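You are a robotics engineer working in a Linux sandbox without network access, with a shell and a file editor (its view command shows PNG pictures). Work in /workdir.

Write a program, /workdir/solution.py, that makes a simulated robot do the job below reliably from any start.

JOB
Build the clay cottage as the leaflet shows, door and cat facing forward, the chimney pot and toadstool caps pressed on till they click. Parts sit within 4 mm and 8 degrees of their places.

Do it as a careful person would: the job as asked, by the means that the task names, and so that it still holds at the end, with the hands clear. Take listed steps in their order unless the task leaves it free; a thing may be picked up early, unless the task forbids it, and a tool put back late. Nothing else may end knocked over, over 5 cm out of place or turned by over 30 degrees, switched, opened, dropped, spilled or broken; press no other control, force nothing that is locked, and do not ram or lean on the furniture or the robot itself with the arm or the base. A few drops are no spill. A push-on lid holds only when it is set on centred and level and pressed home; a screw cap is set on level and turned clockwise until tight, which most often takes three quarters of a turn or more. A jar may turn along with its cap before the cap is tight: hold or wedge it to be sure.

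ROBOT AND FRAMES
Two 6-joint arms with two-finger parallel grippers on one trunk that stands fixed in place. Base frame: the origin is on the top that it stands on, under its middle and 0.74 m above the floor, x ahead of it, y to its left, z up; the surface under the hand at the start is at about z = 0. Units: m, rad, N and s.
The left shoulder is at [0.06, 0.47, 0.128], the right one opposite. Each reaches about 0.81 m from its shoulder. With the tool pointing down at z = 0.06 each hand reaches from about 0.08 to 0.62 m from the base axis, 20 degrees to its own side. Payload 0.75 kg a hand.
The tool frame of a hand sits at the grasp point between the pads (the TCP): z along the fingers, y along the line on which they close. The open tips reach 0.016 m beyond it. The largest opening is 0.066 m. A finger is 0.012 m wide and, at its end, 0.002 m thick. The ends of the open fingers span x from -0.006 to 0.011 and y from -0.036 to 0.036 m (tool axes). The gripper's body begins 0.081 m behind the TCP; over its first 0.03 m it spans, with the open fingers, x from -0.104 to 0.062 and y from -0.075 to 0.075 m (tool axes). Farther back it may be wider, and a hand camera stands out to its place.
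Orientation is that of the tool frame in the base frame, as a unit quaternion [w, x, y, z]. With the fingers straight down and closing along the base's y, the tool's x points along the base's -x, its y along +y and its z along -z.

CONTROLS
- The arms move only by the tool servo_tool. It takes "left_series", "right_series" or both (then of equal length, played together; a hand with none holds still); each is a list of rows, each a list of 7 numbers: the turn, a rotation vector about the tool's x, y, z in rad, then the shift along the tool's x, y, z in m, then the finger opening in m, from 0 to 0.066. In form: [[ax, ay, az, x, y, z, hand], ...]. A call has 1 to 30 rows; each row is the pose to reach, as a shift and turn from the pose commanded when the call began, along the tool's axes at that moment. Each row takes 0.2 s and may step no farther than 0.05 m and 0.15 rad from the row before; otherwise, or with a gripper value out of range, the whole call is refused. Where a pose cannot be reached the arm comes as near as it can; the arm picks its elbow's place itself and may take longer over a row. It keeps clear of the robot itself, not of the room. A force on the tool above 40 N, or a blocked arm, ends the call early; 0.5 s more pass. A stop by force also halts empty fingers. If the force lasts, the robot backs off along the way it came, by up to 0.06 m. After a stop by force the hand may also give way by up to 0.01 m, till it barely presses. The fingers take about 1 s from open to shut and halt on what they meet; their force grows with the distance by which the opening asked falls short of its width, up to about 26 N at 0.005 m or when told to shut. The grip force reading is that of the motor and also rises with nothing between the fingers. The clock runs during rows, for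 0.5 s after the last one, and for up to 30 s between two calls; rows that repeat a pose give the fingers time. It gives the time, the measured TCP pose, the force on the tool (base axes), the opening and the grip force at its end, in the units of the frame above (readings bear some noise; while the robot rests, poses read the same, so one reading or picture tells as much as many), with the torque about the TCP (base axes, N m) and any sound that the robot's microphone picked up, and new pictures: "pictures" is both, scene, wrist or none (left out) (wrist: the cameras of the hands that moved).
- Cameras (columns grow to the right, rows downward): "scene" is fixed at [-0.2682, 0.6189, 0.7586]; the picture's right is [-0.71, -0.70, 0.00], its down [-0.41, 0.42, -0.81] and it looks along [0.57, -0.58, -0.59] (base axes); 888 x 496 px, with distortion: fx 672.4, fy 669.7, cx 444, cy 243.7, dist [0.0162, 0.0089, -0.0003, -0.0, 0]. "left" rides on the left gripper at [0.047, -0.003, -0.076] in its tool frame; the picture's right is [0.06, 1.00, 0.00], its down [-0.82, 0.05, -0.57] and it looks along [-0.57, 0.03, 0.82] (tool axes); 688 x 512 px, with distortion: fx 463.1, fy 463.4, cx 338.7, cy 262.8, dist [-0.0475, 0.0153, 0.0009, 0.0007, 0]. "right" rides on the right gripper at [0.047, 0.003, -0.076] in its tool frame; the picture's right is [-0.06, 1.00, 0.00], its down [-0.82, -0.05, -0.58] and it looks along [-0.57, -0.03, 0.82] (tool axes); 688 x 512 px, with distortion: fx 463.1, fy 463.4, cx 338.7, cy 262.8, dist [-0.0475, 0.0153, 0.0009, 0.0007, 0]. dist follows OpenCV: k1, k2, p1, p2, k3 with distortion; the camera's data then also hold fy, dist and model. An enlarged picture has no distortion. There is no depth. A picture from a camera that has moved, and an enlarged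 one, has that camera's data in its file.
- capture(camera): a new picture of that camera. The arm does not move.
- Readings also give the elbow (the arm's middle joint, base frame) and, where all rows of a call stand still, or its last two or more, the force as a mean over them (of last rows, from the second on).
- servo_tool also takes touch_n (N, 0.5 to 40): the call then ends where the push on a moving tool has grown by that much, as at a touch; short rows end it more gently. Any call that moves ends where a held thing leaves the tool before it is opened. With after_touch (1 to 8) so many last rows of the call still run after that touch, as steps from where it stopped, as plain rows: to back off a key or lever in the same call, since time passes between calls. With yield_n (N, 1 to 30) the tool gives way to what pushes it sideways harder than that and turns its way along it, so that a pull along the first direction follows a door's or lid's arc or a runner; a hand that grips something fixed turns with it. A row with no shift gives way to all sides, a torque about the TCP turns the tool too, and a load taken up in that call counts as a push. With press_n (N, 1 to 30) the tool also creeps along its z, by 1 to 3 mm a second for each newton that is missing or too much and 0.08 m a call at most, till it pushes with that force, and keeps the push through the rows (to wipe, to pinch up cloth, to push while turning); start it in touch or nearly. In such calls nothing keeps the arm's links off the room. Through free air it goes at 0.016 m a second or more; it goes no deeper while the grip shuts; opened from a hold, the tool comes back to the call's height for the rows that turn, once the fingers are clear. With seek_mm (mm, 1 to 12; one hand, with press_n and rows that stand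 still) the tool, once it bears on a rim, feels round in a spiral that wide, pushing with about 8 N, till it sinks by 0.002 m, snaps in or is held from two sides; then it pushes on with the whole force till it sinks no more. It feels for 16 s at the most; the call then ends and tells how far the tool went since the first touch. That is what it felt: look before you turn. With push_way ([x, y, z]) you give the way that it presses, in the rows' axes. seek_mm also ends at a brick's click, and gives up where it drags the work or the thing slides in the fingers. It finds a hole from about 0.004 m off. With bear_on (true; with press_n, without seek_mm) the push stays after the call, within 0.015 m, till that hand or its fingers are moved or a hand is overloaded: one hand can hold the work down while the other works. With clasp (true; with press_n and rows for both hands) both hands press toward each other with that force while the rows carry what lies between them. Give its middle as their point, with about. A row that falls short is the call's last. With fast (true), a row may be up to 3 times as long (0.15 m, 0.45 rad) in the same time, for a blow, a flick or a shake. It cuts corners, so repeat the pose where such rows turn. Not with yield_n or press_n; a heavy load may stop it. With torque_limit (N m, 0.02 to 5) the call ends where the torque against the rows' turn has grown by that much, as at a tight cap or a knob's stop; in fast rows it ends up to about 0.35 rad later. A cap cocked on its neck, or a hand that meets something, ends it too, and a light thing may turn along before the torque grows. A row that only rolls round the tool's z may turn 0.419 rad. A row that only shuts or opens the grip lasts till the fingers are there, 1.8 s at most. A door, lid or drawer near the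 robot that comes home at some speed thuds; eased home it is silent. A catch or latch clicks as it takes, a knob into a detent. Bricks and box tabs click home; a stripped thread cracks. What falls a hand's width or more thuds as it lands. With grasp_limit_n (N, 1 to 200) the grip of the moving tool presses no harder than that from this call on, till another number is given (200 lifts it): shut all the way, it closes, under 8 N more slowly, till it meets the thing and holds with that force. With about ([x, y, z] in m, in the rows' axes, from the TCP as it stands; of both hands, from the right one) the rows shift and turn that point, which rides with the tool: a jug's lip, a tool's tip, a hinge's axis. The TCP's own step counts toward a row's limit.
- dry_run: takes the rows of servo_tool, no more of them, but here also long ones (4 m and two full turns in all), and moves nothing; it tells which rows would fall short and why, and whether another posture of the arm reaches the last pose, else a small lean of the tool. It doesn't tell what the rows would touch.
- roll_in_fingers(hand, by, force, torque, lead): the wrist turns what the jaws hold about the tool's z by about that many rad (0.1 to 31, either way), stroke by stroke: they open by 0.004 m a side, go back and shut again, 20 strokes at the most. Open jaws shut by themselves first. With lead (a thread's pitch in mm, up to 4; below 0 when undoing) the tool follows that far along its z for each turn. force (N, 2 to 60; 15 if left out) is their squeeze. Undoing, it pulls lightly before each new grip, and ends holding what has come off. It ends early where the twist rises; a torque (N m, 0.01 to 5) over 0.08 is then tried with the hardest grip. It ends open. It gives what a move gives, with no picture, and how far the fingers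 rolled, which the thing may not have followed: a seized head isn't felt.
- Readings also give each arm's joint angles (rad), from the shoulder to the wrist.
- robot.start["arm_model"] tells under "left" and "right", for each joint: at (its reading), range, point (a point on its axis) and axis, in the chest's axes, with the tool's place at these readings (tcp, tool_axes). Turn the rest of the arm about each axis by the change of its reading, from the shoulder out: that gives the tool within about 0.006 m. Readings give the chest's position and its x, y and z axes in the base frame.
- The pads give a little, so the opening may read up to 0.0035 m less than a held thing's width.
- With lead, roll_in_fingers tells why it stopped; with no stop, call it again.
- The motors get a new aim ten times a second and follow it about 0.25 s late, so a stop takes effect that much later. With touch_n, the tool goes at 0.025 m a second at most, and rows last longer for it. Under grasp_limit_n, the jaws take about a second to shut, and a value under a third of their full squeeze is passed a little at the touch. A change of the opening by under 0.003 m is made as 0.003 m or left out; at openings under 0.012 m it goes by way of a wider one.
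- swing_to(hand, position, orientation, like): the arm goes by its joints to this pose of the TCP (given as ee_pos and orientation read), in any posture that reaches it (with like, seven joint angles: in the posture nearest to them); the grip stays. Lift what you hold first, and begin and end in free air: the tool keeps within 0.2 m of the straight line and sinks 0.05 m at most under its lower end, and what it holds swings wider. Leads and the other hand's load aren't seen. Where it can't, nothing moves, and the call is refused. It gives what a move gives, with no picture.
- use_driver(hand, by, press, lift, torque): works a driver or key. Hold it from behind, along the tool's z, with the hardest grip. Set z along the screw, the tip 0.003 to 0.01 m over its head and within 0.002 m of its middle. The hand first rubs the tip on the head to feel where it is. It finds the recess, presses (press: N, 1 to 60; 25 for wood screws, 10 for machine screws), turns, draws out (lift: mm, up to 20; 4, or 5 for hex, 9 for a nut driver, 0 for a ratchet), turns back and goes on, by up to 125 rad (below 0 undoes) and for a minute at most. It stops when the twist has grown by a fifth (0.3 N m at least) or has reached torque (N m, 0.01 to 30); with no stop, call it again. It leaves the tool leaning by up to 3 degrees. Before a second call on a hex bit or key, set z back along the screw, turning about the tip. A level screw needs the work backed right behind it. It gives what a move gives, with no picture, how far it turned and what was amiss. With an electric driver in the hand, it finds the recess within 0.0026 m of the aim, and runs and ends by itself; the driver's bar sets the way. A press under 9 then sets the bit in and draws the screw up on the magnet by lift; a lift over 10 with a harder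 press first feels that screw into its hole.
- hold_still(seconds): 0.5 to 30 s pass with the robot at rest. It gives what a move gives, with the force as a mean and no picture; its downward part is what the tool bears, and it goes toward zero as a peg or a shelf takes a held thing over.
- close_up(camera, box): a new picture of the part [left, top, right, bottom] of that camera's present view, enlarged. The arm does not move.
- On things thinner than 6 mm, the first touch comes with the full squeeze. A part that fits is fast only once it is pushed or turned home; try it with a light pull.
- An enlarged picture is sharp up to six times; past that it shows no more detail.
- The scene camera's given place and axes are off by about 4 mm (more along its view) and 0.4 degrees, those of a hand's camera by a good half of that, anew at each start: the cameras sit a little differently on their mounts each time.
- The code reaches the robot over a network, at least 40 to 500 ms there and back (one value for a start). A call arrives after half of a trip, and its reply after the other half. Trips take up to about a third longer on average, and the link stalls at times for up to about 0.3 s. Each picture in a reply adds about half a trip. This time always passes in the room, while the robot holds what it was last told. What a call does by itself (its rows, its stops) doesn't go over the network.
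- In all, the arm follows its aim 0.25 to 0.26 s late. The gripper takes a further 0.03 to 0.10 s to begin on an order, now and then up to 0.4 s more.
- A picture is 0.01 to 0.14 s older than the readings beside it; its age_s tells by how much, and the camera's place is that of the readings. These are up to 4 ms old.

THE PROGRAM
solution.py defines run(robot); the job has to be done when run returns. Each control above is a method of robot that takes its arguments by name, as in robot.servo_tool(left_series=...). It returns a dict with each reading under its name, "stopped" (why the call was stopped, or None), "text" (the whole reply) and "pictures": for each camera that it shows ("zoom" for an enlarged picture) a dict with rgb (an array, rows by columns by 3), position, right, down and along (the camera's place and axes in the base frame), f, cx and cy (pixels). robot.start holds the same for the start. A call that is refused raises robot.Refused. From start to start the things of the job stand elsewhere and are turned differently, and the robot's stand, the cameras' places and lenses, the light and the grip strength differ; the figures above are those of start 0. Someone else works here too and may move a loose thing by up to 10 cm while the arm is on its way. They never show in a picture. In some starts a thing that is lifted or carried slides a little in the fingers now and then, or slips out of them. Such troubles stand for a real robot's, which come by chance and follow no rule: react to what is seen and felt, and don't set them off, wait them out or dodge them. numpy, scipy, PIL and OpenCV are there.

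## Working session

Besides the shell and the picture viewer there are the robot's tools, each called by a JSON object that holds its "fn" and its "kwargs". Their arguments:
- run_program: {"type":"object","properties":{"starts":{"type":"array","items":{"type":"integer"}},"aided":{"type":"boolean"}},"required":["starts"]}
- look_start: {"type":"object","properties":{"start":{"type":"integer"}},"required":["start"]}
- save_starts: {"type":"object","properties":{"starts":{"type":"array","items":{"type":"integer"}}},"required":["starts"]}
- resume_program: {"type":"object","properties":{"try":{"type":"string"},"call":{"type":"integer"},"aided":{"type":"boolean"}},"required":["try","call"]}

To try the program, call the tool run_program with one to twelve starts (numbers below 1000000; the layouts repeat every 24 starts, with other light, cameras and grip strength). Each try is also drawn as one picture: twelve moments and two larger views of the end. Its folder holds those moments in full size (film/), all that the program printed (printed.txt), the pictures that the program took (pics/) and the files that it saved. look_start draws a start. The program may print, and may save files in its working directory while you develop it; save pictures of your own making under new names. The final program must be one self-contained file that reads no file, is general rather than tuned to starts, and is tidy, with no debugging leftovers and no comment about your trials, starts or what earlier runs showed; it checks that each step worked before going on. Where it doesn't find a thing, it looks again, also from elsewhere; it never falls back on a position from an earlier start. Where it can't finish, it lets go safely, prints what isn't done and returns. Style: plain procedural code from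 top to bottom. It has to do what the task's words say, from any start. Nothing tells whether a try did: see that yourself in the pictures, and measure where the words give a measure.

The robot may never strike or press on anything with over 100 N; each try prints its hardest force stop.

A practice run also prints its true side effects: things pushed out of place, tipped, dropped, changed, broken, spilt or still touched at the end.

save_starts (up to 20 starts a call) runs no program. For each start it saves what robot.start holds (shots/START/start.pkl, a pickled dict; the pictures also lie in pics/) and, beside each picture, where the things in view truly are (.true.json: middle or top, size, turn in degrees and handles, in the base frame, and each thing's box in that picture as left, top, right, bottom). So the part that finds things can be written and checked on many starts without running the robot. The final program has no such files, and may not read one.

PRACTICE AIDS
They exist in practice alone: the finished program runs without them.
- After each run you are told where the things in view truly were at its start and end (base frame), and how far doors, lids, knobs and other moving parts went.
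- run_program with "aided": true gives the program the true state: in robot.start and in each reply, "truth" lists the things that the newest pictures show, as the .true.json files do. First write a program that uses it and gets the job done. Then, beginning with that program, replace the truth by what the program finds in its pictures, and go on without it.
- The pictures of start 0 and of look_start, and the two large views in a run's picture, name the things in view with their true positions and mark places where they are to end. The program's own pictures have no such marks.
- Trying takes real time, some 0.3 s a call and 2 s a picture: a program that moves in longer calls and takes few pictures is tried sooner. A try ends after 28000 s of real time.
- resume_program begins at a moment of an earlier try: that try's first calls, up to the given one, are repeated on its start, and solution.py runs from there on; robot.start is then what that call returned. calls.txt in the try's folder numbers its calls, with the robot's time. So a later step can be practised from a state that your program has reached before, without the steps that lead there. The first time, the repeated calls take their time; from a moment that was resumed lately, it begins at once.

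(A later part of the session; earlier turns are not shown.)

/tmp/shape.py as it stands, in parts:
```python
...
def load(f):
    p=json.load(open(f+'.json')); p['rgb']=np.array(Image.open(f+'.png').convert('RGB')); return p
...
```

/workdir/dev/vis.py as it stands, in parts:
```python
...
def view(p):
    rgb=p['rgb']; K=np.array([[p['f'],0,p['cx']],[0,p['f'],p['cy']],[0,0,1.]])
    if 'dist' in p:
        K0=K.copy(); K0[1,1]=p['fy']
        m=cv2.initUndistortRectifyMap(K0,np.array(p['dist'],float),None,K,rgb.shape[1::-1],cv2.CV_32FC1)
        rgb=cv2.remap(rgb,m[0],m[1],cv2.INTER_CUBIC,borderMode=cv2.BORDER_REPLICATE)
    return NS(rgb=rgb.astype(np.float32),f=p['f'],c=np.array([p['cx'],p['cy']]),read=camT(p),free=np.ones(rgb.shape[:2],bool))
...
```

```bash
cd /workdir; cat /tmp/shape.py; echo ------; cat /tmp/lawnfit.py; echo ------; cat /tmp/cal.py; echo -----; cat solution.py; cp /tmp/shape.py /tmp/lawnfit.py /tmp/cal.py dev/
```

```text
import sys,pickle,glob,json; sys.path.insert(0,'/workdir/dev')
from trk import *
from PIL import Image
from scipy.optimize import least_squares
np.set_printoptions(linewidth=200,precision=2,suppress=True)
G=pickle.load(open(sorted(glob.glob('runs/011*/G.pkl'))[-1],'rb'))
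def load(f):
    p=json.load(open(f+'.json')); p['rgb']=np.array(Image.open(f+'.png').convert('RGB')); return p
V=[view(p) for p in G]+[view(load(f'runs/004_start0/pics/00{i}_zoom')) for i in (7,8,9)]
Z=pickle.load(open('runs/006_start0/Z.pkl','rb')); V+=[view(Z[i]['pictures']['right']) for i in (4,5,6)]
for i,v in enumerate(V):
    v.table=np.array([205,215,180.]) if i in(6,7,8) else np.array([148,150,124.]) if i in(9,10,11,15,16,17) else np.array([138,152,132.])
def cone(a,r,b): return np.vstack([ring(*a,r,n=10),np.array([b])/1000])
def stick(a,b,r): return np.vstack([ring(*a,r,n=10),ring(*b,r,n=10)])
def upright(P,y): return np.c_[P[:,0],np.full(len(P),y/1000),P[:,1]]
def at(x,y,yaw=0,z=0): return T(Rz(np.radians(yaw)),[x,y,z])
def cat(p): return [(block(0,0,0,p[0],22,18,1),'slate'),(lathe(0,p[1],[(p[2],p[0]),(p[3],p[0]+5),(p[4],p[0]+10),(p[5],p[0]+17),(p[6],p[0]+23)],16),'orange'),
  (egg(0,p[7],p[8],p[9],p[10],p[11]),'orange')]+[(cone((s*p[12],p[13],p[14]),3.2,(s*p[15],p[13],52)),'orange') for s in(-1,1)]+[(stick((p[16],p[17],p[18]),(p[19],p[20],p[21]),2.2),'orange')]
def cap(p): return [(lathe(0,0,[(p[0],0),(p[0],p[1]),(p[2],10),(p[3],13),(p[4],15.5),(3,p[5])]),'red')]
def pot(p): return [(rod(0,0,0,p[0],p[1],.8),'orange'),(rod(0,0,p[0]-p[2],p[0],p[3],.8),'orange')]
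def stem(p): return [(rod(0,0,0,p[0],p[1],.8),'white'),(rod(0,0,p[0]-1,46,p[2],.8),'white')]
def light(p): return [(rod(0,0,0,p[0],p[1],.8),'white'),(lathe(0,0,[(p[2],p[0]),(p[3],p[4]),(.4,36)],12),'yellow')]
def roof(p): return [(np.vstack([block(0,0,p[0],p[1],104,104),rect(0,0,p[2],104,.5)]),'red'),(block(0,0,p[2]-4,p[3],p[4],p[5],1.2),'brown'),(block(p[6],p[7],15,p[8],p[9],p[9],1.2),'slate'),(rod(p[6],p[7],p[8]-1,p[11],p[10],.8),'slate')]
def rack(p):
    S=[(block(0,p[0],0,16,p[1],p[2]),'wood')]+[(block(0,p[3]*k,5,73,52,6,.8),'cream') for k in range(4)]
    S+=[(block(0,p[3]*k,5,p[4],44,6,.8),'white') for k in(4,5)]+[(block(x*p[5],p[3]*k,p[4],43,p[6],p[7],1),'white') for k in(4,5) for x in(-1.5,-.5,.5,1.5)]
    S+=[(block(0,p[3]*k,p[8],p[9],40,3),'white') for k in(4,5)]
    S+=[(upright(ring(0,p[10],0,p[11]),p[3]*k+3.5)+[0,0,0],'brown') for k in(1,2,3)]
    S+=[(upright(np.vstack([ring(0,p[12],0,p[13]),rect(0,p[14]+1,0,2*p[13],2)]),-4.5),'blue')]
    return [(np.vstack([P,P+[0,1e-4,0]]) if c in('brown','blue') else P,c) for P,c in S]
def stand(p): return [(block(0,p[0],0,16,p[1],p[2]),'wood')]+[(rod(a*24,b*22,5,73,p[3],.8),'brown') for a in(-1,1) for b in(-1,1)]
potT=at(.421,-.173,0,.009)@T(Rz(np.radians(22))@Ry(np.pi/2))@T(p=[0,0,-.013])
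J={'cat':(cat,[11,0,5.5,8,9,8.5,6,-1,39,8.5,8,7.5,5,-1,44,5.5,3,9,16,3,10,28],[(i,at(.329,-.238,105)) for i in(0,9,10,15)]),
'cap':(cap,[15,6,14,11.5,8,17.5],[(i,at(.37,-.2)) for i in(1,10,14)]),
'pot':(pot,[26,8,4,9],[(i,potT) for i in(1,14,16)]),
'stem':(stem,[40,7,4],[(14,at(.392,-.391)),(14,at(.221,-.26))]),
'light':(light,[20,19,2.5,3.8,26],[(i,at(.14,.02)) for i in(4,8,12)]),
'roof':(roof,[6,9,38,54,86,11,30,30,42,18,4,50],[(i,at(.383,.071,-69)) for i in(13,7)]),
'rack':(rack,[85,76,206,34.2,18,12,7.5,6,28,33,48,12,38,12,16],[(i,at(.215,.0043)) for i in(2,3,12,6,11)]),
'stand':(stand,[-22,88,128,7],[(i,at(.22,-.368)) for i in(14,5,17)])}
def start(v,X,m):
    o=outline(v,X,m,spacing=6); u=project(v,apply(X,o.P)); t=tone(v,cv2.GaussianBlur(v.rgb,(0,0),2)); R=int(v.f*(.09 if v.f<2300 else .02)); st=max(2,R//30)
    D=np.array([(a,b) for a in range(-R,R+1,st) for b in range(-R,R+1,st)]); S=0; d=.002*v.f/X[2,3]
    for c in set(o.colour)-{'cream'}:
        k=(o.colour==c)&~o.same
        if k.any(): L=likeness(t,c).astype(np.float32); S=S+(sample(L,(u-d*o.n)[k][None]+D[:,None])-sample(L,(u+d*o.n)[k][None]+D[:,None])).sum(1)
    d=D[np.argmax(S)]; return T(Ro.from_rotvec([-d[1]/v.f,d[0]/v.f,0]).as_matrix())@X
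tiles=[]
for name in sys.argv[1:]:
    fn,p0,vs=J[name]; p0=np.array(p0,float); p=p0.copy(); mk=lambda p:[solid(P,c,creases=c=='wood') for P,c in fn(p)]
    Xs=[start(V[i],inv(V[i].read)@W,mk(p)) for i,W in vs]; cov=lambda i:spread(2,2,2,.4,.4,.6) if V[i].read[2,3]>.5 else spread(3,3,3,1.5,1.5,1.5)
    Xs=[track(V[i],X,mk(p),cov(i)).X for (i,W),X in zip(vs,Xs)]; X0=[X.copy() for X in Xs]
    for reach in (14,12,10,8,6,5,4,3,3):
        m=mk(p); O=[outline(V[i],X,m) for (i,_),X in zip(vs,Xs)]; E=[edges(V[i],X,o,reach) for (i,_),X,o in zip(vs,Xs,O)]
        def res(x):
            S=fn(x[:len(p)]); off=np.cumsum([0]+[len(s[0]) for s in S]); A=np.vstack([s[0] for s in S]); r=[(x[:len(p)]-p0)*.3]
            for j,((i,_),X,o,(g,sc)) in enumerate(zip(vs,Xs,O,E)):
                a,b,t=o.bary.T; P=A[off[o.k]+a.astype(int)]*(1-t[:,None])+A[off[o.k]+b.astype(int)]*t[:,None]; Y=X@twist(x[len(p)+6*j:][:6]/1000)
                r+=[np.sum((project(V[i],apply(Y,P))-g)*o.n,1)*np.sqrt(sc),untwist(inv(X0[j])@Y)/np.sqrt(np.diag(cov(i)))*2]
            return np.concatenate(r)
        s=least_squares(res,np.r_[p,np.zeros(6*len(vs))],loss='cauchy',f_scale=reach/5,max_nfev=15); Xs=[X@twist(s.x[len(p)+6*j:][:6]/1000) for j,X in enumerate(Xs)]; p=s.x[:len(p)]
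    print(name,p,[e[1].mean().round(2).item() for e in E],(V[vs[0][0]].read@Xs[0])[:3,3]*1000)
    for (i,_),X in zip(vs,Xs):
        u=project(V[i],apply(X,outline(V[i],X,mk(p)).P)); lo=np.maximum(u.min(0)-10,0).astype(int); hi=(u.max(0)+10).astype(int); s=376/max(hi-lo)
        im=draw(V[i],[(X,mk(p))],s,(*lo,*hi)); t=np.zeros((380,380,3),np.uint8); t[:im.shape[0],:im.shape[1]]=im; tiles.append(t)
while len(tiles)%5: tiles.append(tiles[0]*0)
cv2.imwrite('v/a.png',np.vstack([np.hstack(tiles[i:i+5]) for i in range(0,len(tiles),5)]))
------
import sys,pickle,glob; sys.path.insert(0,'/workdir/dev')
from vis import *
from scipy.optimize import least_squares
np.set_printoptions(linewidth=200,precision=2,suppress=True)
H=[ring(-25+a,15+b,16,7.5) for a in(-36,36) for b in(-36,36)]+[ring(72,4,16,7.5),ring(60,50,16,7.5),ring(-25,15,16,19.5)]
H+=[rect(-25,-21,16,53,7),rect(-25,51,16,53,7),rect(-61,15,16,7,53),rect(11,15,16,7,53),rect(-66,-62,16,45,7),rect(16,-62,16,45,7),rect(68,-50,16,23,19),rect(0,0,16,196,152)]
P=[];N=[];ID=[]
for i,h in enumerate(H):
    for a,b in zip(h,np.roll(h,-1,0)):
        L=np.linalg.norm(b-a); n=max(1,int(L/.002)); d=(b-a)/L
        for t in ([0] if n==1 else np.linspace(.001/L,1-.001/L,n)):
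            P.append(a+(b-a)*t); N.append(unit(a-h.mean(0)) if n==1 else [d[1],-d[0],0]); ID.append(i)
P,N,ID=map(np.array,(P,N,ID))
def match(v,X,R):
    u=project(v,apply(X,P)); t=unit(project(v,apply(X,P+np.cross([0,0,1e-4],N)))-u); n=np.c_[t[:,1],-t[:,0]]
    n*=np.sign(np.sum(n*(project(v,apply(X,P+N*1e-4))-u),1))[:,None]
    s=np.arange(-R-2,R+3); U=u[:,None]+s[None,:,None]*n[:,None]
    I=sum(sample(v.rgb,U+k*t[:,None]) for k in(-1,0,1))/3
    G=I[...,1]; gr=G-.5*(I[...,0]+I[...,2]); f=np.where((ID==14)[:,None],-gr,G)
    e=f[:,2:]-f[:,:-2]; 
    ok=(u[:,0]>8)&(u[:,0]<680)&(u[:,1]>8)&(u[:,1]<504)&(sample(v.dark,u)<.01)
    cam=inv(X)[:3,3]; ok&=(ID<14)|(np.sum((cam-P)*N,1)<0)
    sc=e[:,1:-1]*np.exp(-.5*(s[2:-2]/R)**2); k=sc.argmax(1)+1; i=np.arange(len(P)); a,b,c=e[i,k-1],e[i,k],e[i,k+1]
    ok&=(b>8)&(b>=a)&(b>=c); off=s[k+1]+.5*(a-c)/np.minimum(a-2*b+c,-1e-6)
    return ok,u+n*off[:,None],n,e[:,1:-1]
def fit(v,X):
    ok,tg,n,e=match(v,X,60); u=project(v,apply(X,P)); vis=(u[:,0]>8)&(u[:,0]<680)&(u[:,1]>8)&(u[:,1]<504)
    gr=cv2.GaussianBlur(((v.rgb[...,1]>1.25*v.rgb[...,0])*np.clip(v.rgb[...,1]/100,0,1)).astype(np.float32),(0,0),2)
    best=None; uo=project(v,apply(X,P+N*.002)); ui=project(v,apply(X,P-N*.002)); sg=np.where(ID==14,-1,1)
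    D=np.array([(a,b) for a in range(-70,71,3) for b in range(-70,71,3)])
    S=((sample(gr,uo[None]+D[:,None])-sample(gr,ui[None]+D[:,None]))*sg*vis).sum(1); d=D[S.argmax()]
    X=T(Ro.from_rotvec([-d[1]/v.f,d[0]/v.f,0]).as_matrix())@X
    for R in (12,8,5,3,2,2):
        ok,tg,n,_=match(v,X,R)
        f=lambda x:np.sum((project(v,apply(X@twist(x),P[ok]))-tg[ok])*n[ok],1)
        r=least_squares(f,np.zeros(6),loss='cauchy',f_scale=R/5,x_scale=[1e-3]*3+[1e-2]*3); X=X@twist(r.x)
    scale=np.sum((project(v,apply(X,P+N*1e-3))-project(v,apply(X,P)))*n,1)
    return X,r.fun,ID[ok],N[ok],-r.fun/scale[ok]
out={}; RES=[]
for f in sorted(glob.glob('runs/009*/Z.pkl')):
    Z=pickle.load(open(f,'rb')); O=[]
    for M,r in Z:
        v=view(r['pictures']['right']); t=[t for t in r['truth'] if 'lawn' in t['name']]
        if not t: continue
        t=t[0]; W=T(Rz(np.radians(t['yaw'])),[*t['centre'][:2],0])
        d=((v.rgb.max(2)<60)&(v.rgb[...,1]<1.3*v.rgb[...,0]+2)).astype(np.uint8); v.dark=cv2.dilate(cv2.morphologyEx(d,cv2.MORPH_OPEN,np.ones((15,15))),np.ones((21,21))).astype(np.float32)
        X,res,ids,nn,mm=fit(v,inv(v.read)@W); C=W@inv(X); RES.append((ids,nn,mm))
        tool=rT('right',r); true=C@inv(v.read)@tool
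        O.append((M,{k:x for k,x in r.items() if k!='pictures'},v.read,X,W,np.median(abs(res)),len(res)))
        if len(O)<7: print(len(res),np.median(abs(res)).round(2),'dp',(true-tool)[:3,3]*1000,'dr',np.degrees(rv(true@inv(tool))))
    out[f]=O; print(f,np.array([o[5] for o in O]))
pickle.dump(out,open('/tmp/cal.pkl','wb'))
ids,nn,mm=[np.concatenate(x) for x in zip(*RES)]
for i in range(15):
    k=(ids==i)&(abs(mm)<.5); A=np.c_[nn[k,:2],nn[k,0]**2,nn[k,1]**2]; print(i,np.linalg.lstsq(A,mm[k],rcond=None)[0])
------
import sys,pickle,glob; sys.path.insert(0,'/workdir/dev')
from vis import *
from scipy.optimize import least_squares
np.set_printoptions(linewidth=200,precision=2,suppress=True)
out=pickle.load(open('/tmp/cal.pkl','rb')); h='right'
def frames(q):
    A=Rz(q[0]); B=A@Ry(q[1]+q[2]); C=B@Rz(q[3]); R=C@Ry(q[4]); e=SH[h]+A@Ry(q[1])@UP; w=e+B[:,2]*LF
    return np.array([[0,0,1],A[:,1],A[:,1],B[:,2],C[:,1],R[:,2]]),np.array([SH[h],SH[h],e,e,w,w]),R@Rz(q[5])
def grav(q):
    ax,pt,R=frames(q); ms=[(.8,(pt[1]+pt[2])/2,1),(.7,(pt[2]+pt[4])/2,2),(.8,pt[4]+R@[-.01,0,.07],5)]
    return np.array([sum(m*np.cross(c-pt[j],[0,0,-9.81])@ax[j] for m,c,k in ms if k>=j) for j in range(6)])
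for f,O in out.items():
    Mt=[inv(rT(h,o[1]))@o[2] for o in O]; mount=T(Ro.from_matrix([m[:3,:3] for m in Mt]).mean().as_matrix(),np.mean([m[:3,3] for m in Mt],0))
    Q=np.array([ik(h,o[2]@inv(mount)) for o in O]); G=np.array([grav(q) for q in Q]); D=np.sign(np.diff(np.vstack([Q[:1],Q]),axis=0))
    Qc=np.array([ik(h,o[0]) for o in O])
    keys=sorted({tuple(o[4][:2,3]) for o in O}); ki=[keys.index(tuple(o[4][:2,3])) for o in O]
    print(f,'mount',mount[:3,3]*1000,keys)
    for name,use in [('off',(0,0,0,0)),('grav',(1,0,0,0)),('grav+sgn',(1,1,0,0)),('all',(1,1,1,0)),('all+base',(1,1,1,1))]:
        def res(x,prior=True):
            r=[]
            for o,q,g,d,k in zip(O,Q,G,D,ki):
                free=np.abs(g)<.05
                dq=x[:6]+use[0]*x[6:12]*g+use[1]*x[12:18]*np.tanh(g/.05)+use[2]*x[18:24]*d
                F=twist(use[3]*x[30:36])@fk(h,q+dq); C=F@mount@twist(x[24:30]); W=o[4]@twist(np.r_[x[36+3*k:38+3*k],0,0,0,x[38+3*k]])
                Ct=W@inv(o[3]); Ft=Ct@inv(mount@twist(x[24:30]))
                r.append(np.r_[(Ft-F)[:3,3]/.0005,rv(Ft@inv(F))/.002])
            if not prior: return np.array(r)
            return np.r_[np.ravel(r),x[:6]/.05,x[6:12]/.02,x[12:24]/.01,x[24:27]/.003,x[27:30]/.005,x[30:33]/.003,x[33:36]/.01,x[36:]/np.tile([.0004,.0004,.005],len(keys))]
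        s=least_squares(res,np.zeros(36+3*len(keys)),x_scale=.01); r=res(s.x,0); x=s.x*1000
        print(' ',name.ljust(9),'rms mm',r[:,:3].std(0)*.5,'deg',np.degrees(r[:,3:].std(0)*.002))
        if name in('all','grav'): print('     off',x[:6],'grav',x[6:12],'\n     sgn',x[12:18],'dir',x[18:24],'mount',x[24:30])
    A=lambda j:np.c_[np.ones(len(Q)),G[:,j],D[:,j]]
    print('  follow',[np.linalg.lstsq(A(j),(Q-Qc)[:,j]*1000,rcond=None)[0].round(1).tolist() for j in range(6)], 'G',G.mean(0),G.std(0))
    use=(0,0,0,0); s=least_squares(res,np.zeros(36+3*len(keys)),x_scale=.01); r=res(s.x,0)
    if 'start10' not in f:
      for i,(a,q,g,k,o) in enumerate(zip(r,Q,G,ki,O)):
        if i%2==0 or 'start7' in f: print('@',i,k,a[:3]*.5,np.degrees(a[3:]*.002),q[3:],g[3:],o[6])
-----
import sys,pickle,time; sys.path.insert(0,'/workdir/dev')
from trk import *
def run(robot):
    out=[]; v=view(robot.start['pictures']['scene'])
    def zoom(cam,c,half):
        v=view(robot.capture(camera=cam)['pictures'][cam]) if cam!='scene' else view(robot.start['pictures']['scene'])
        u=project(v,apply(inv(v.read),np.array(c)))
        r=robot.close_up(camera=cam,box=[int(max(0,u[0]-half)),int(max(0,u[1]-half*.5)),int(u[0]+half),int(u[1]+half*.5)])
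        out.append(r['pictures']['zoom'])
    for c in [(.329,-.238,.026),(.4,-.19,.01),(.215,.15,.03),(.215,.04,.04),(.14,.02,.02),(.22,-.33,.03)]: zoom('scene',c,70)
    a=Arm(robot,'right'); b=Arm(robot,'left')
    def side(arm,c,yaw,dist,half,z=.075):
        R=down(yaw,38); p=np.array(c)-Rz(np.radians(yaw))@[dist,0,0]; p[2]=z
        arm.swing(T(R,p+[0,0,.1])); arm.go(T(R,p)); zoom(arm.h,c,half); arm.go(T(R,p+[0,0,.12]))
    side(b,(.215,.175,.03),-90,.16,110,.06)
    side(b,(.383,.071,.025),-69,.2,130,.05)
    side(b,(.14,.02,.018),-80,.17,70,.09)
    b.swing(T(down(0),[.3,.45,.2]))
    side(a,(.329,-.238,.026),70,.2,90,.1)
    side(a,(.4,-.19,.01),40,.17,100,.08)
    side(a,(.215,.004,.04),90,.17,150,.07)
    pickle.dump(out,open('G.pkl','wb'))
```

View /workdir/start0/pics/000_scene.png

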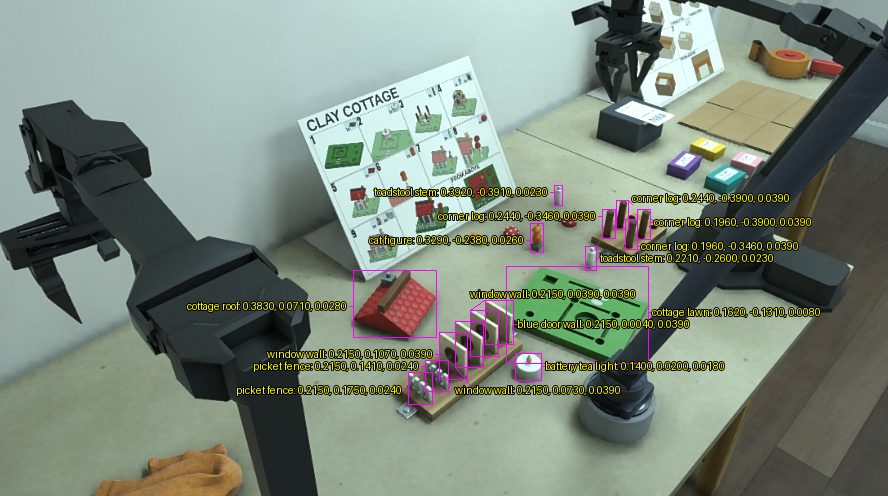

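View /workdir/start0/pics/000_right.png

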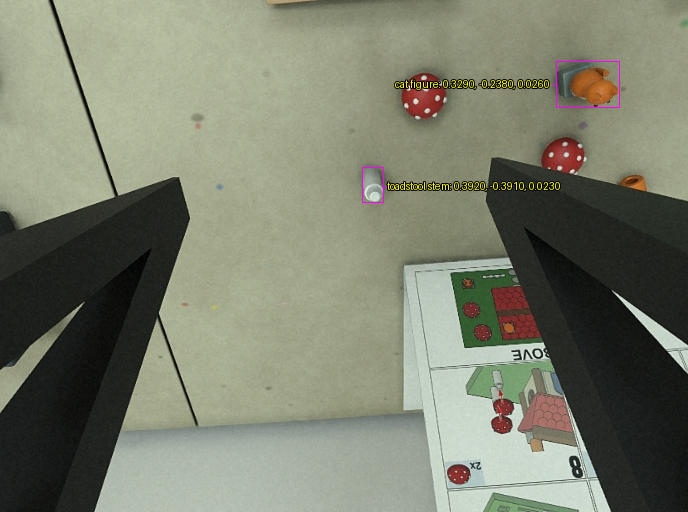

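```bash
cd /workdir; cat > /tmp/f0.py <<'E'
import sys,pickle,glob; sys.path.insert(0,'/workdir/dev')
from trk import *
F=pickle.load(open('runs/009_start2/F.pkl','rb'))
print(type(F),len(F),type(F[0]))
ims=[]
for r in F:
    if isinstance(r,tuple): r=r[-1]
    print(r['right_grip_width'],list(r['pictures']))
    v=view(r['pictures']['right']); ims.append((255*(v.rgb.clip(0,255)/255)**.55).astype(np.uint8)[:,:,::-1])
cv2.imwrite('v/a.png',np.vstack([np.hstack(ims[0:2]),np.hstack(ims[3:5])]))
E
python3 /tmp/f0.py
```

```text
<class 'list'> 6 <class 'dict'>
0.0659 ['left']Traceback (most recent call last):
  File "/tmp/f0.py", line 9, in <module>
    v=view(r['pictures']['right']); ims.append((255*(v.rgb.clip(0,255)/255)**.55).astype(np.uint8)[:,:,::-1])
           ~~~~~~~~~~~~~^^^^^^^^^
KeyError: 'right'
```

View /workdir/v/a.png

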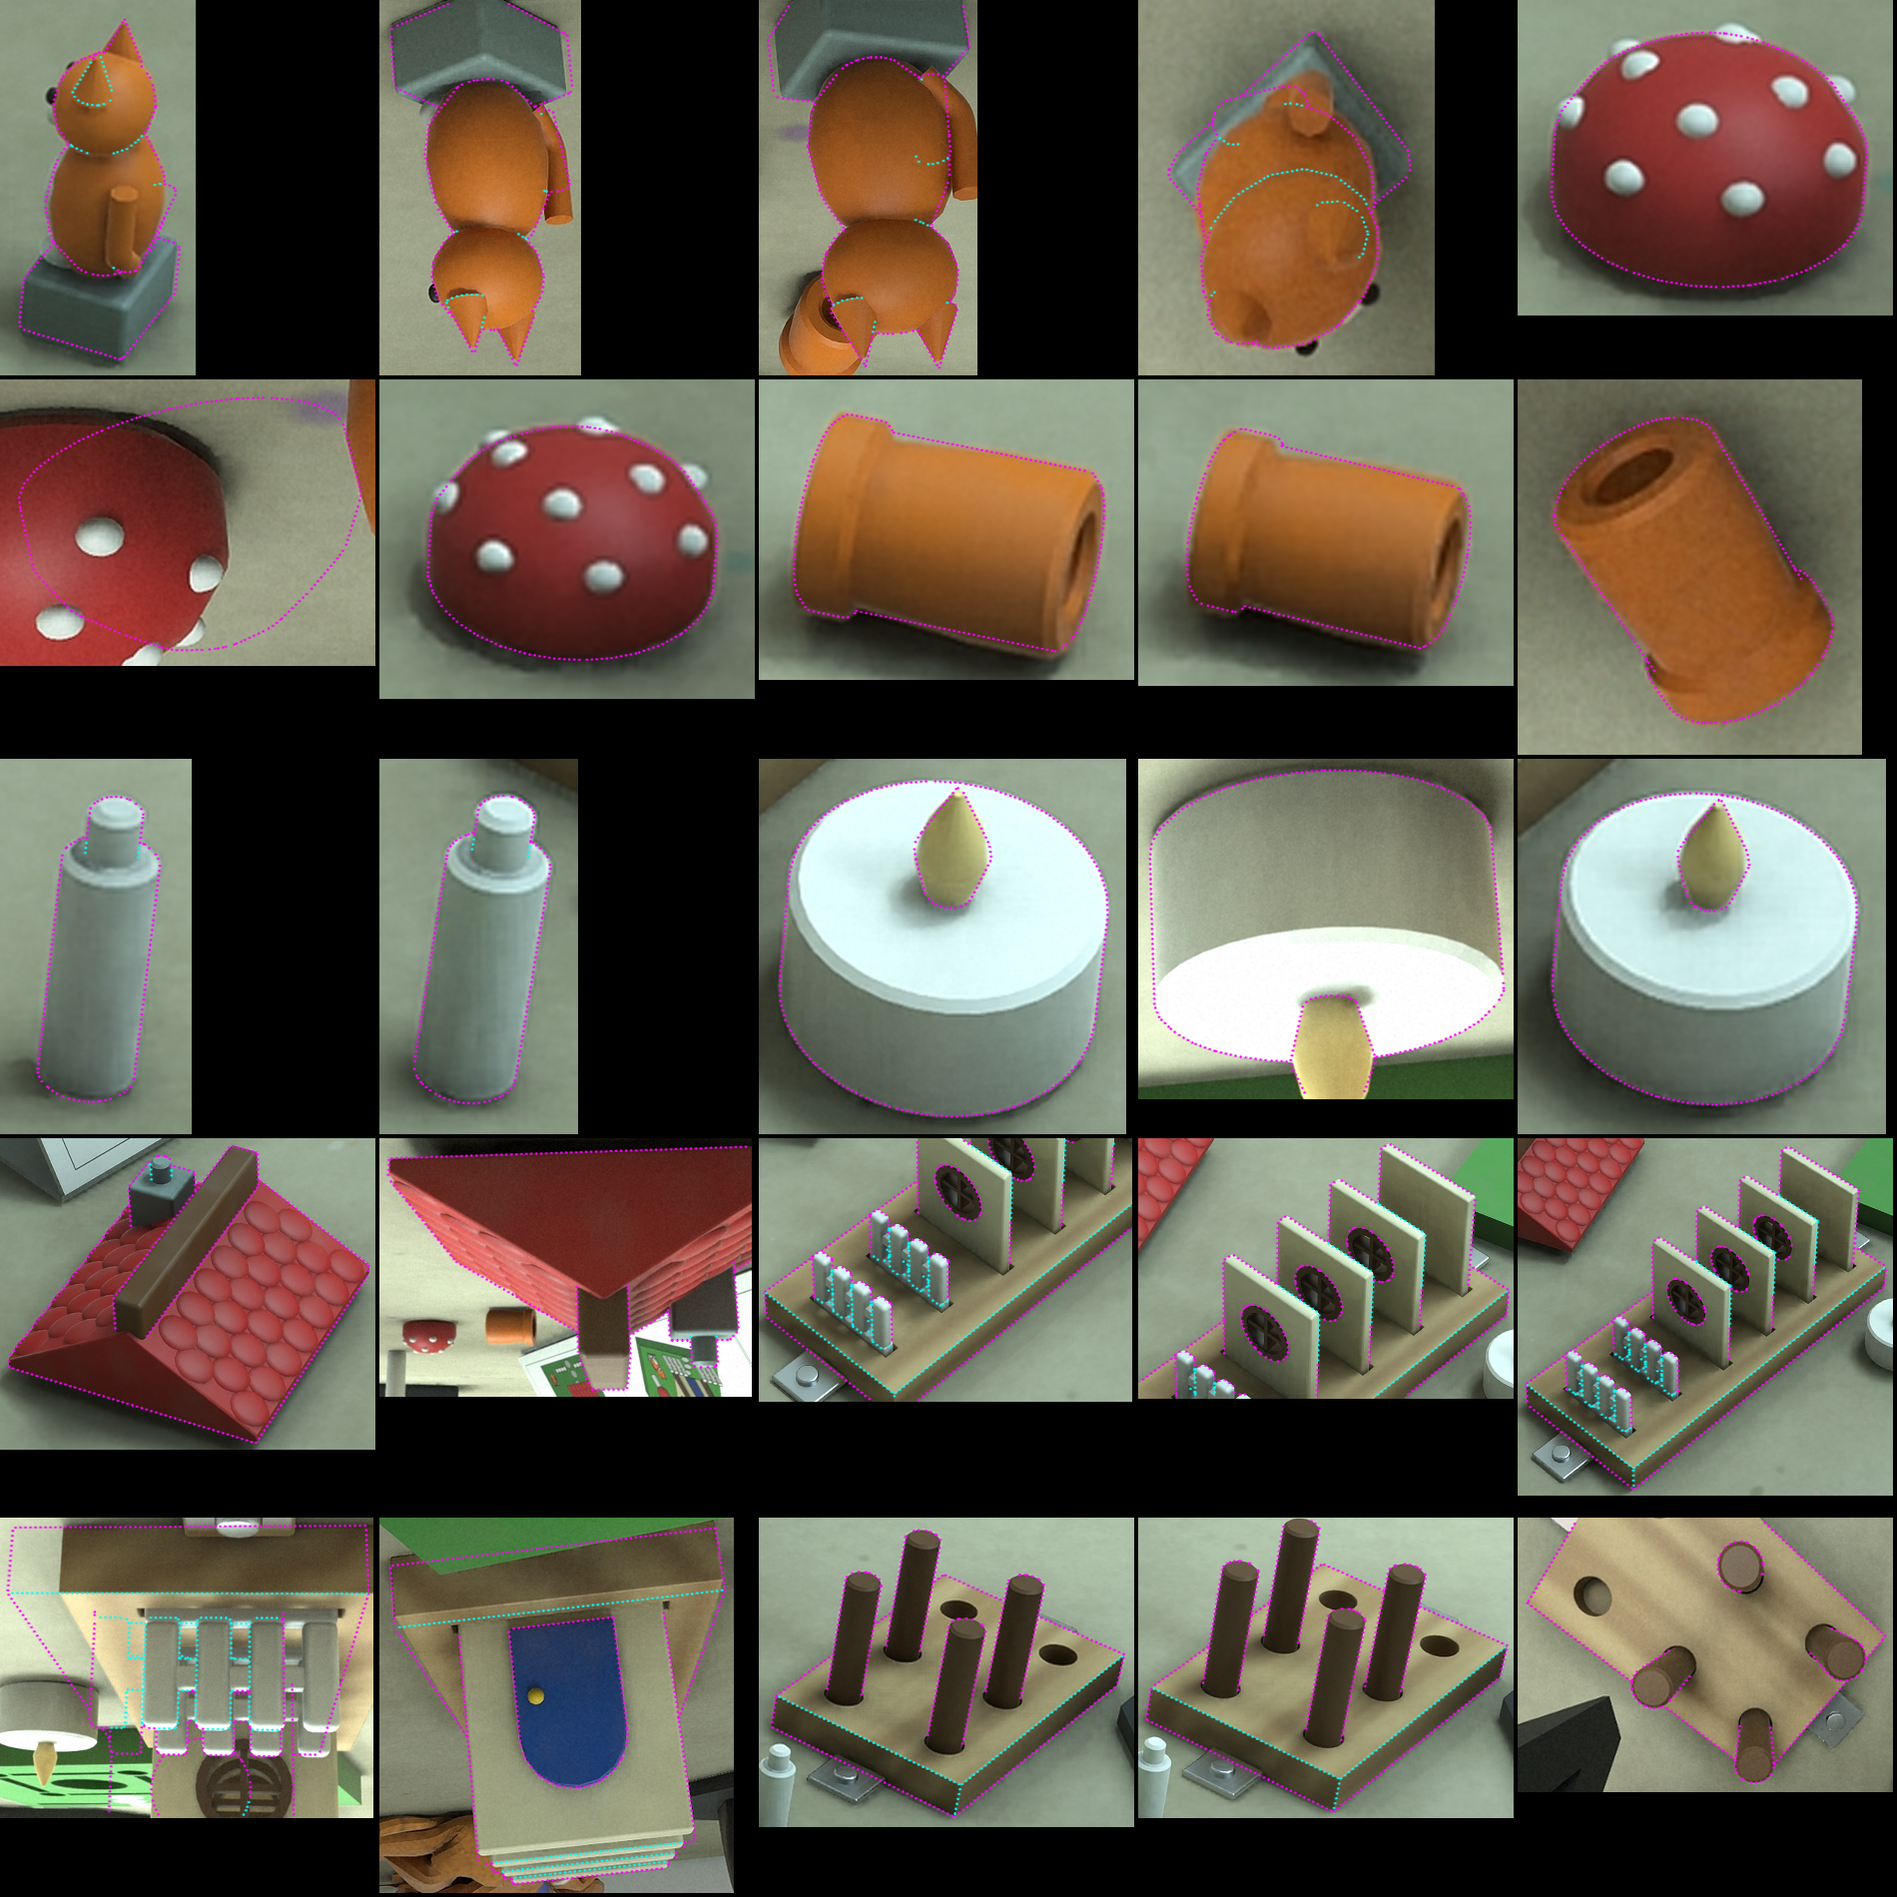

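```bash
cd /workdir; python3 - <<'E'
import re
s=open('dev/shape.py').read()
s=s.replace("[11,0,5.5,8,9,8.5,6,-1,39,8.5,8,7.5,5,-1,44,5.5,3,9,16,3,10,28]","[10,0,4.5,8.5,9.6,8.6,5.6,-2,39,9.1,7.8,7.9,5.6,-2,44,5.2,6.5,6,14,8,8,29]").replace("for i in(1,10,14)])","for i in(1,14,0,16)])")
open('dev/shape.py','w').write(s)
E
python3 dev/shape.py cat cap; cp v/a.png v/b.png
cat > /tmp/f0.py <<'E'
import sys,pickle,glob; sys.path.insert(0,'/workdir/dev')
from trk import *
F=pickle.load(open('runs/009_start2/F.pkl','rb'))
ims=[]
for r in F:
    h=list(r['pictures'])[0]; print(h,r[h+'_grip_width'],list(r['pictures']))
    v=view(r['pictures'][h]); ims.append((255*(v.rgb.clip(0,255)/255)**.55).astype(np.uint8)[:,:,::-1])
cv2.imwrite('v/a.png',np.vstack([np.hstack([ims[0],ims[2]]),np.hstack(ims[4:6])]))
E
python3 /tmp/f0.py
```

```text
cat [10.6  -0.78  5.28  8.32  9.46  8.54  5.56 -2.99 39.35  9.34  7.88  7.9   5.93 -3.34 44.44  5.46  8.75  5.59 16.29  8.95  5.01 30.33] [0.48, 0.52, 0.45, 0.45] [ 330.88 -237.27    3.3 ]
cap [15.63  5.59 13.28 11.5   7.11 17.5 ] [0.54, 0.61, 0.54, 0.11] [ 375.58 -216.18   22.25]
left 0.0659 ['left']
left 0.045 ['left']
left 0.03 ['left']
left 0.0141 ['left']
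left 0.0 ['left']Traceback (most recent call last):
  File "/tmp/f0.py", line 6, in <module>
    h=list(r['pictures'])[0]; print(h,r[h+'_grip_width'],list(r['pictures']))
                                      ~^^^^^^^^^^^^^^^^^
KeyError: 'zoom_grip_width'
```

View /workdir/v/a.png

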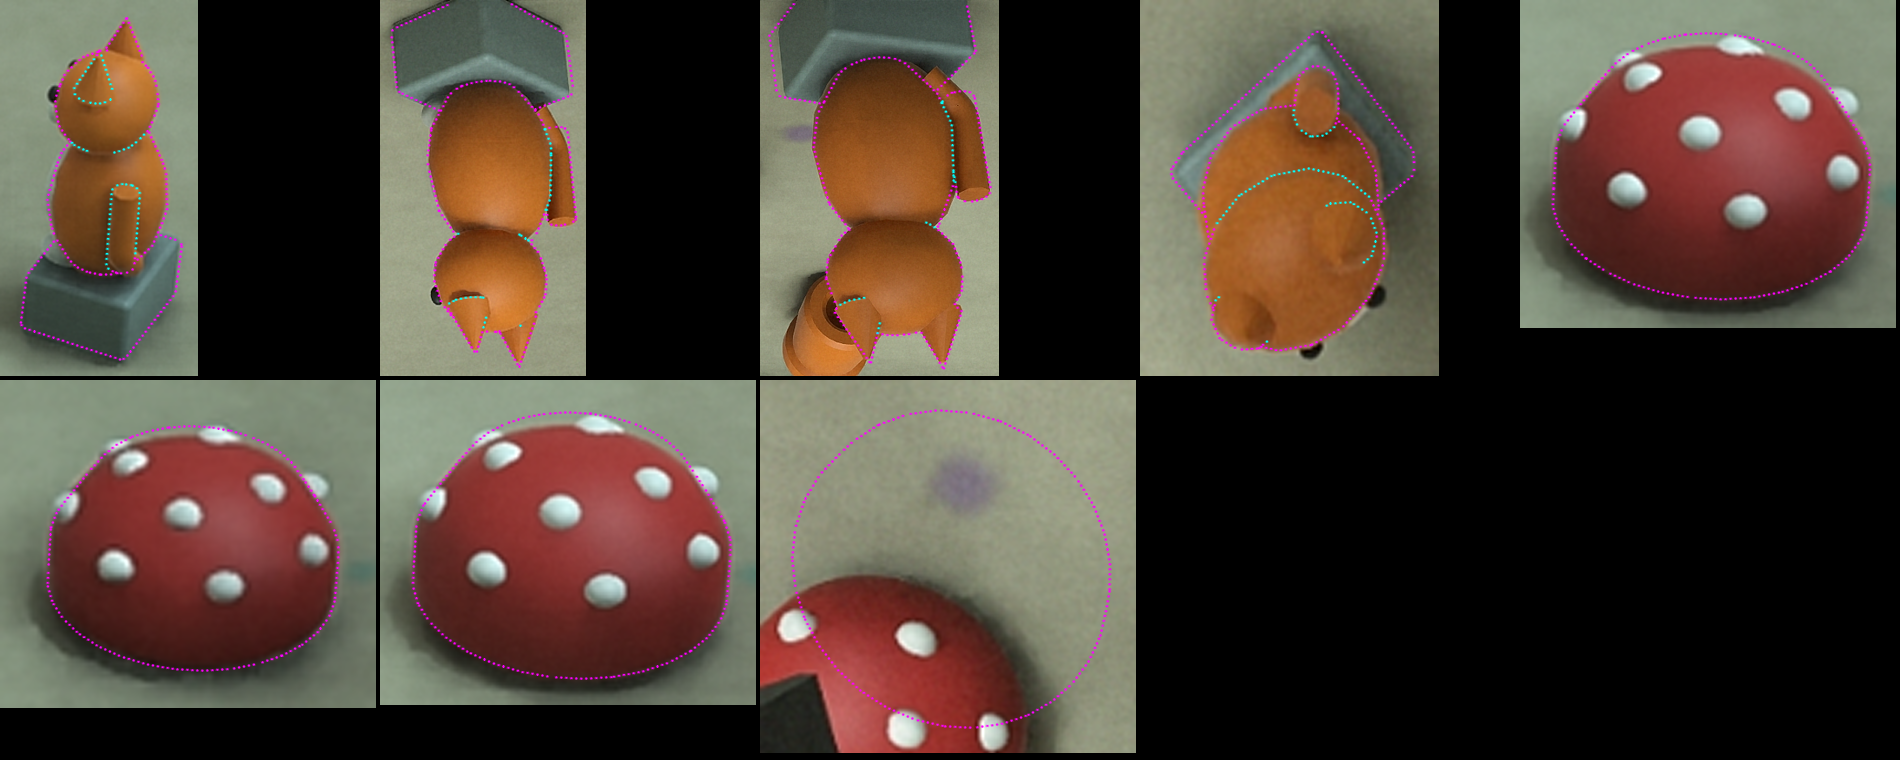

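View /workdir/v/b.png

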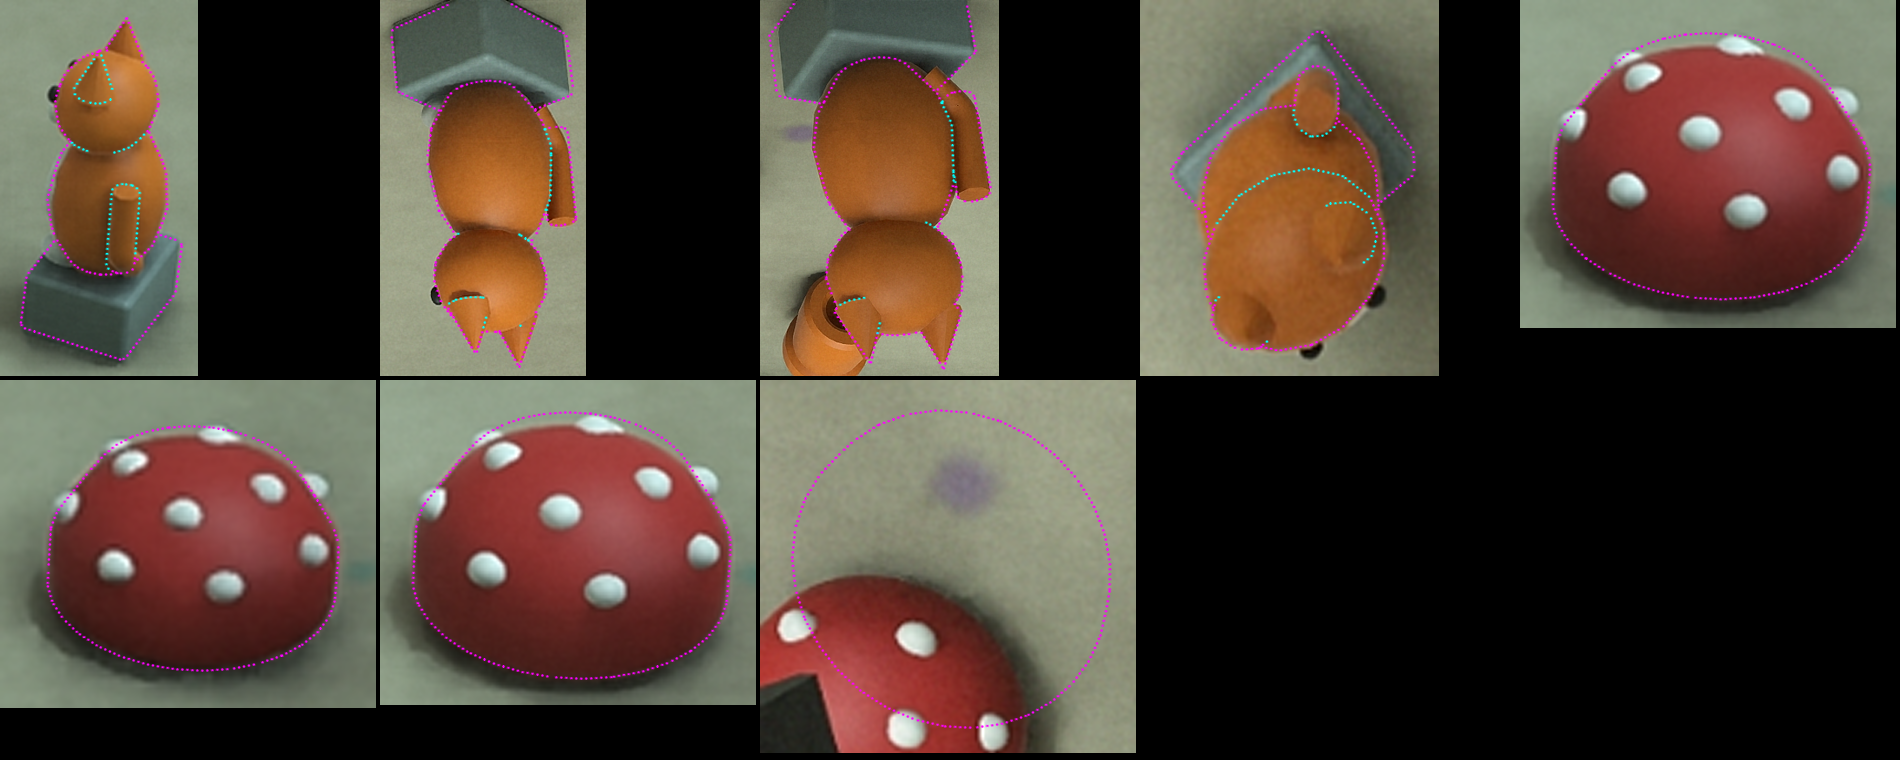

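```bash
cd /workdir; sed -i 's/for r in F:/for r in F[:5]:/; s/ims\[4:6\]/ims[3:5]/' /tmp/f0.py; python3 /tmp/f0.py && echo ok
```

```text
left 0.0659 ['left']
left 0.045 ['left']
left 0.03 ['left']
left 0.0141 ['left']
left 0.0 ['left']
ok
```

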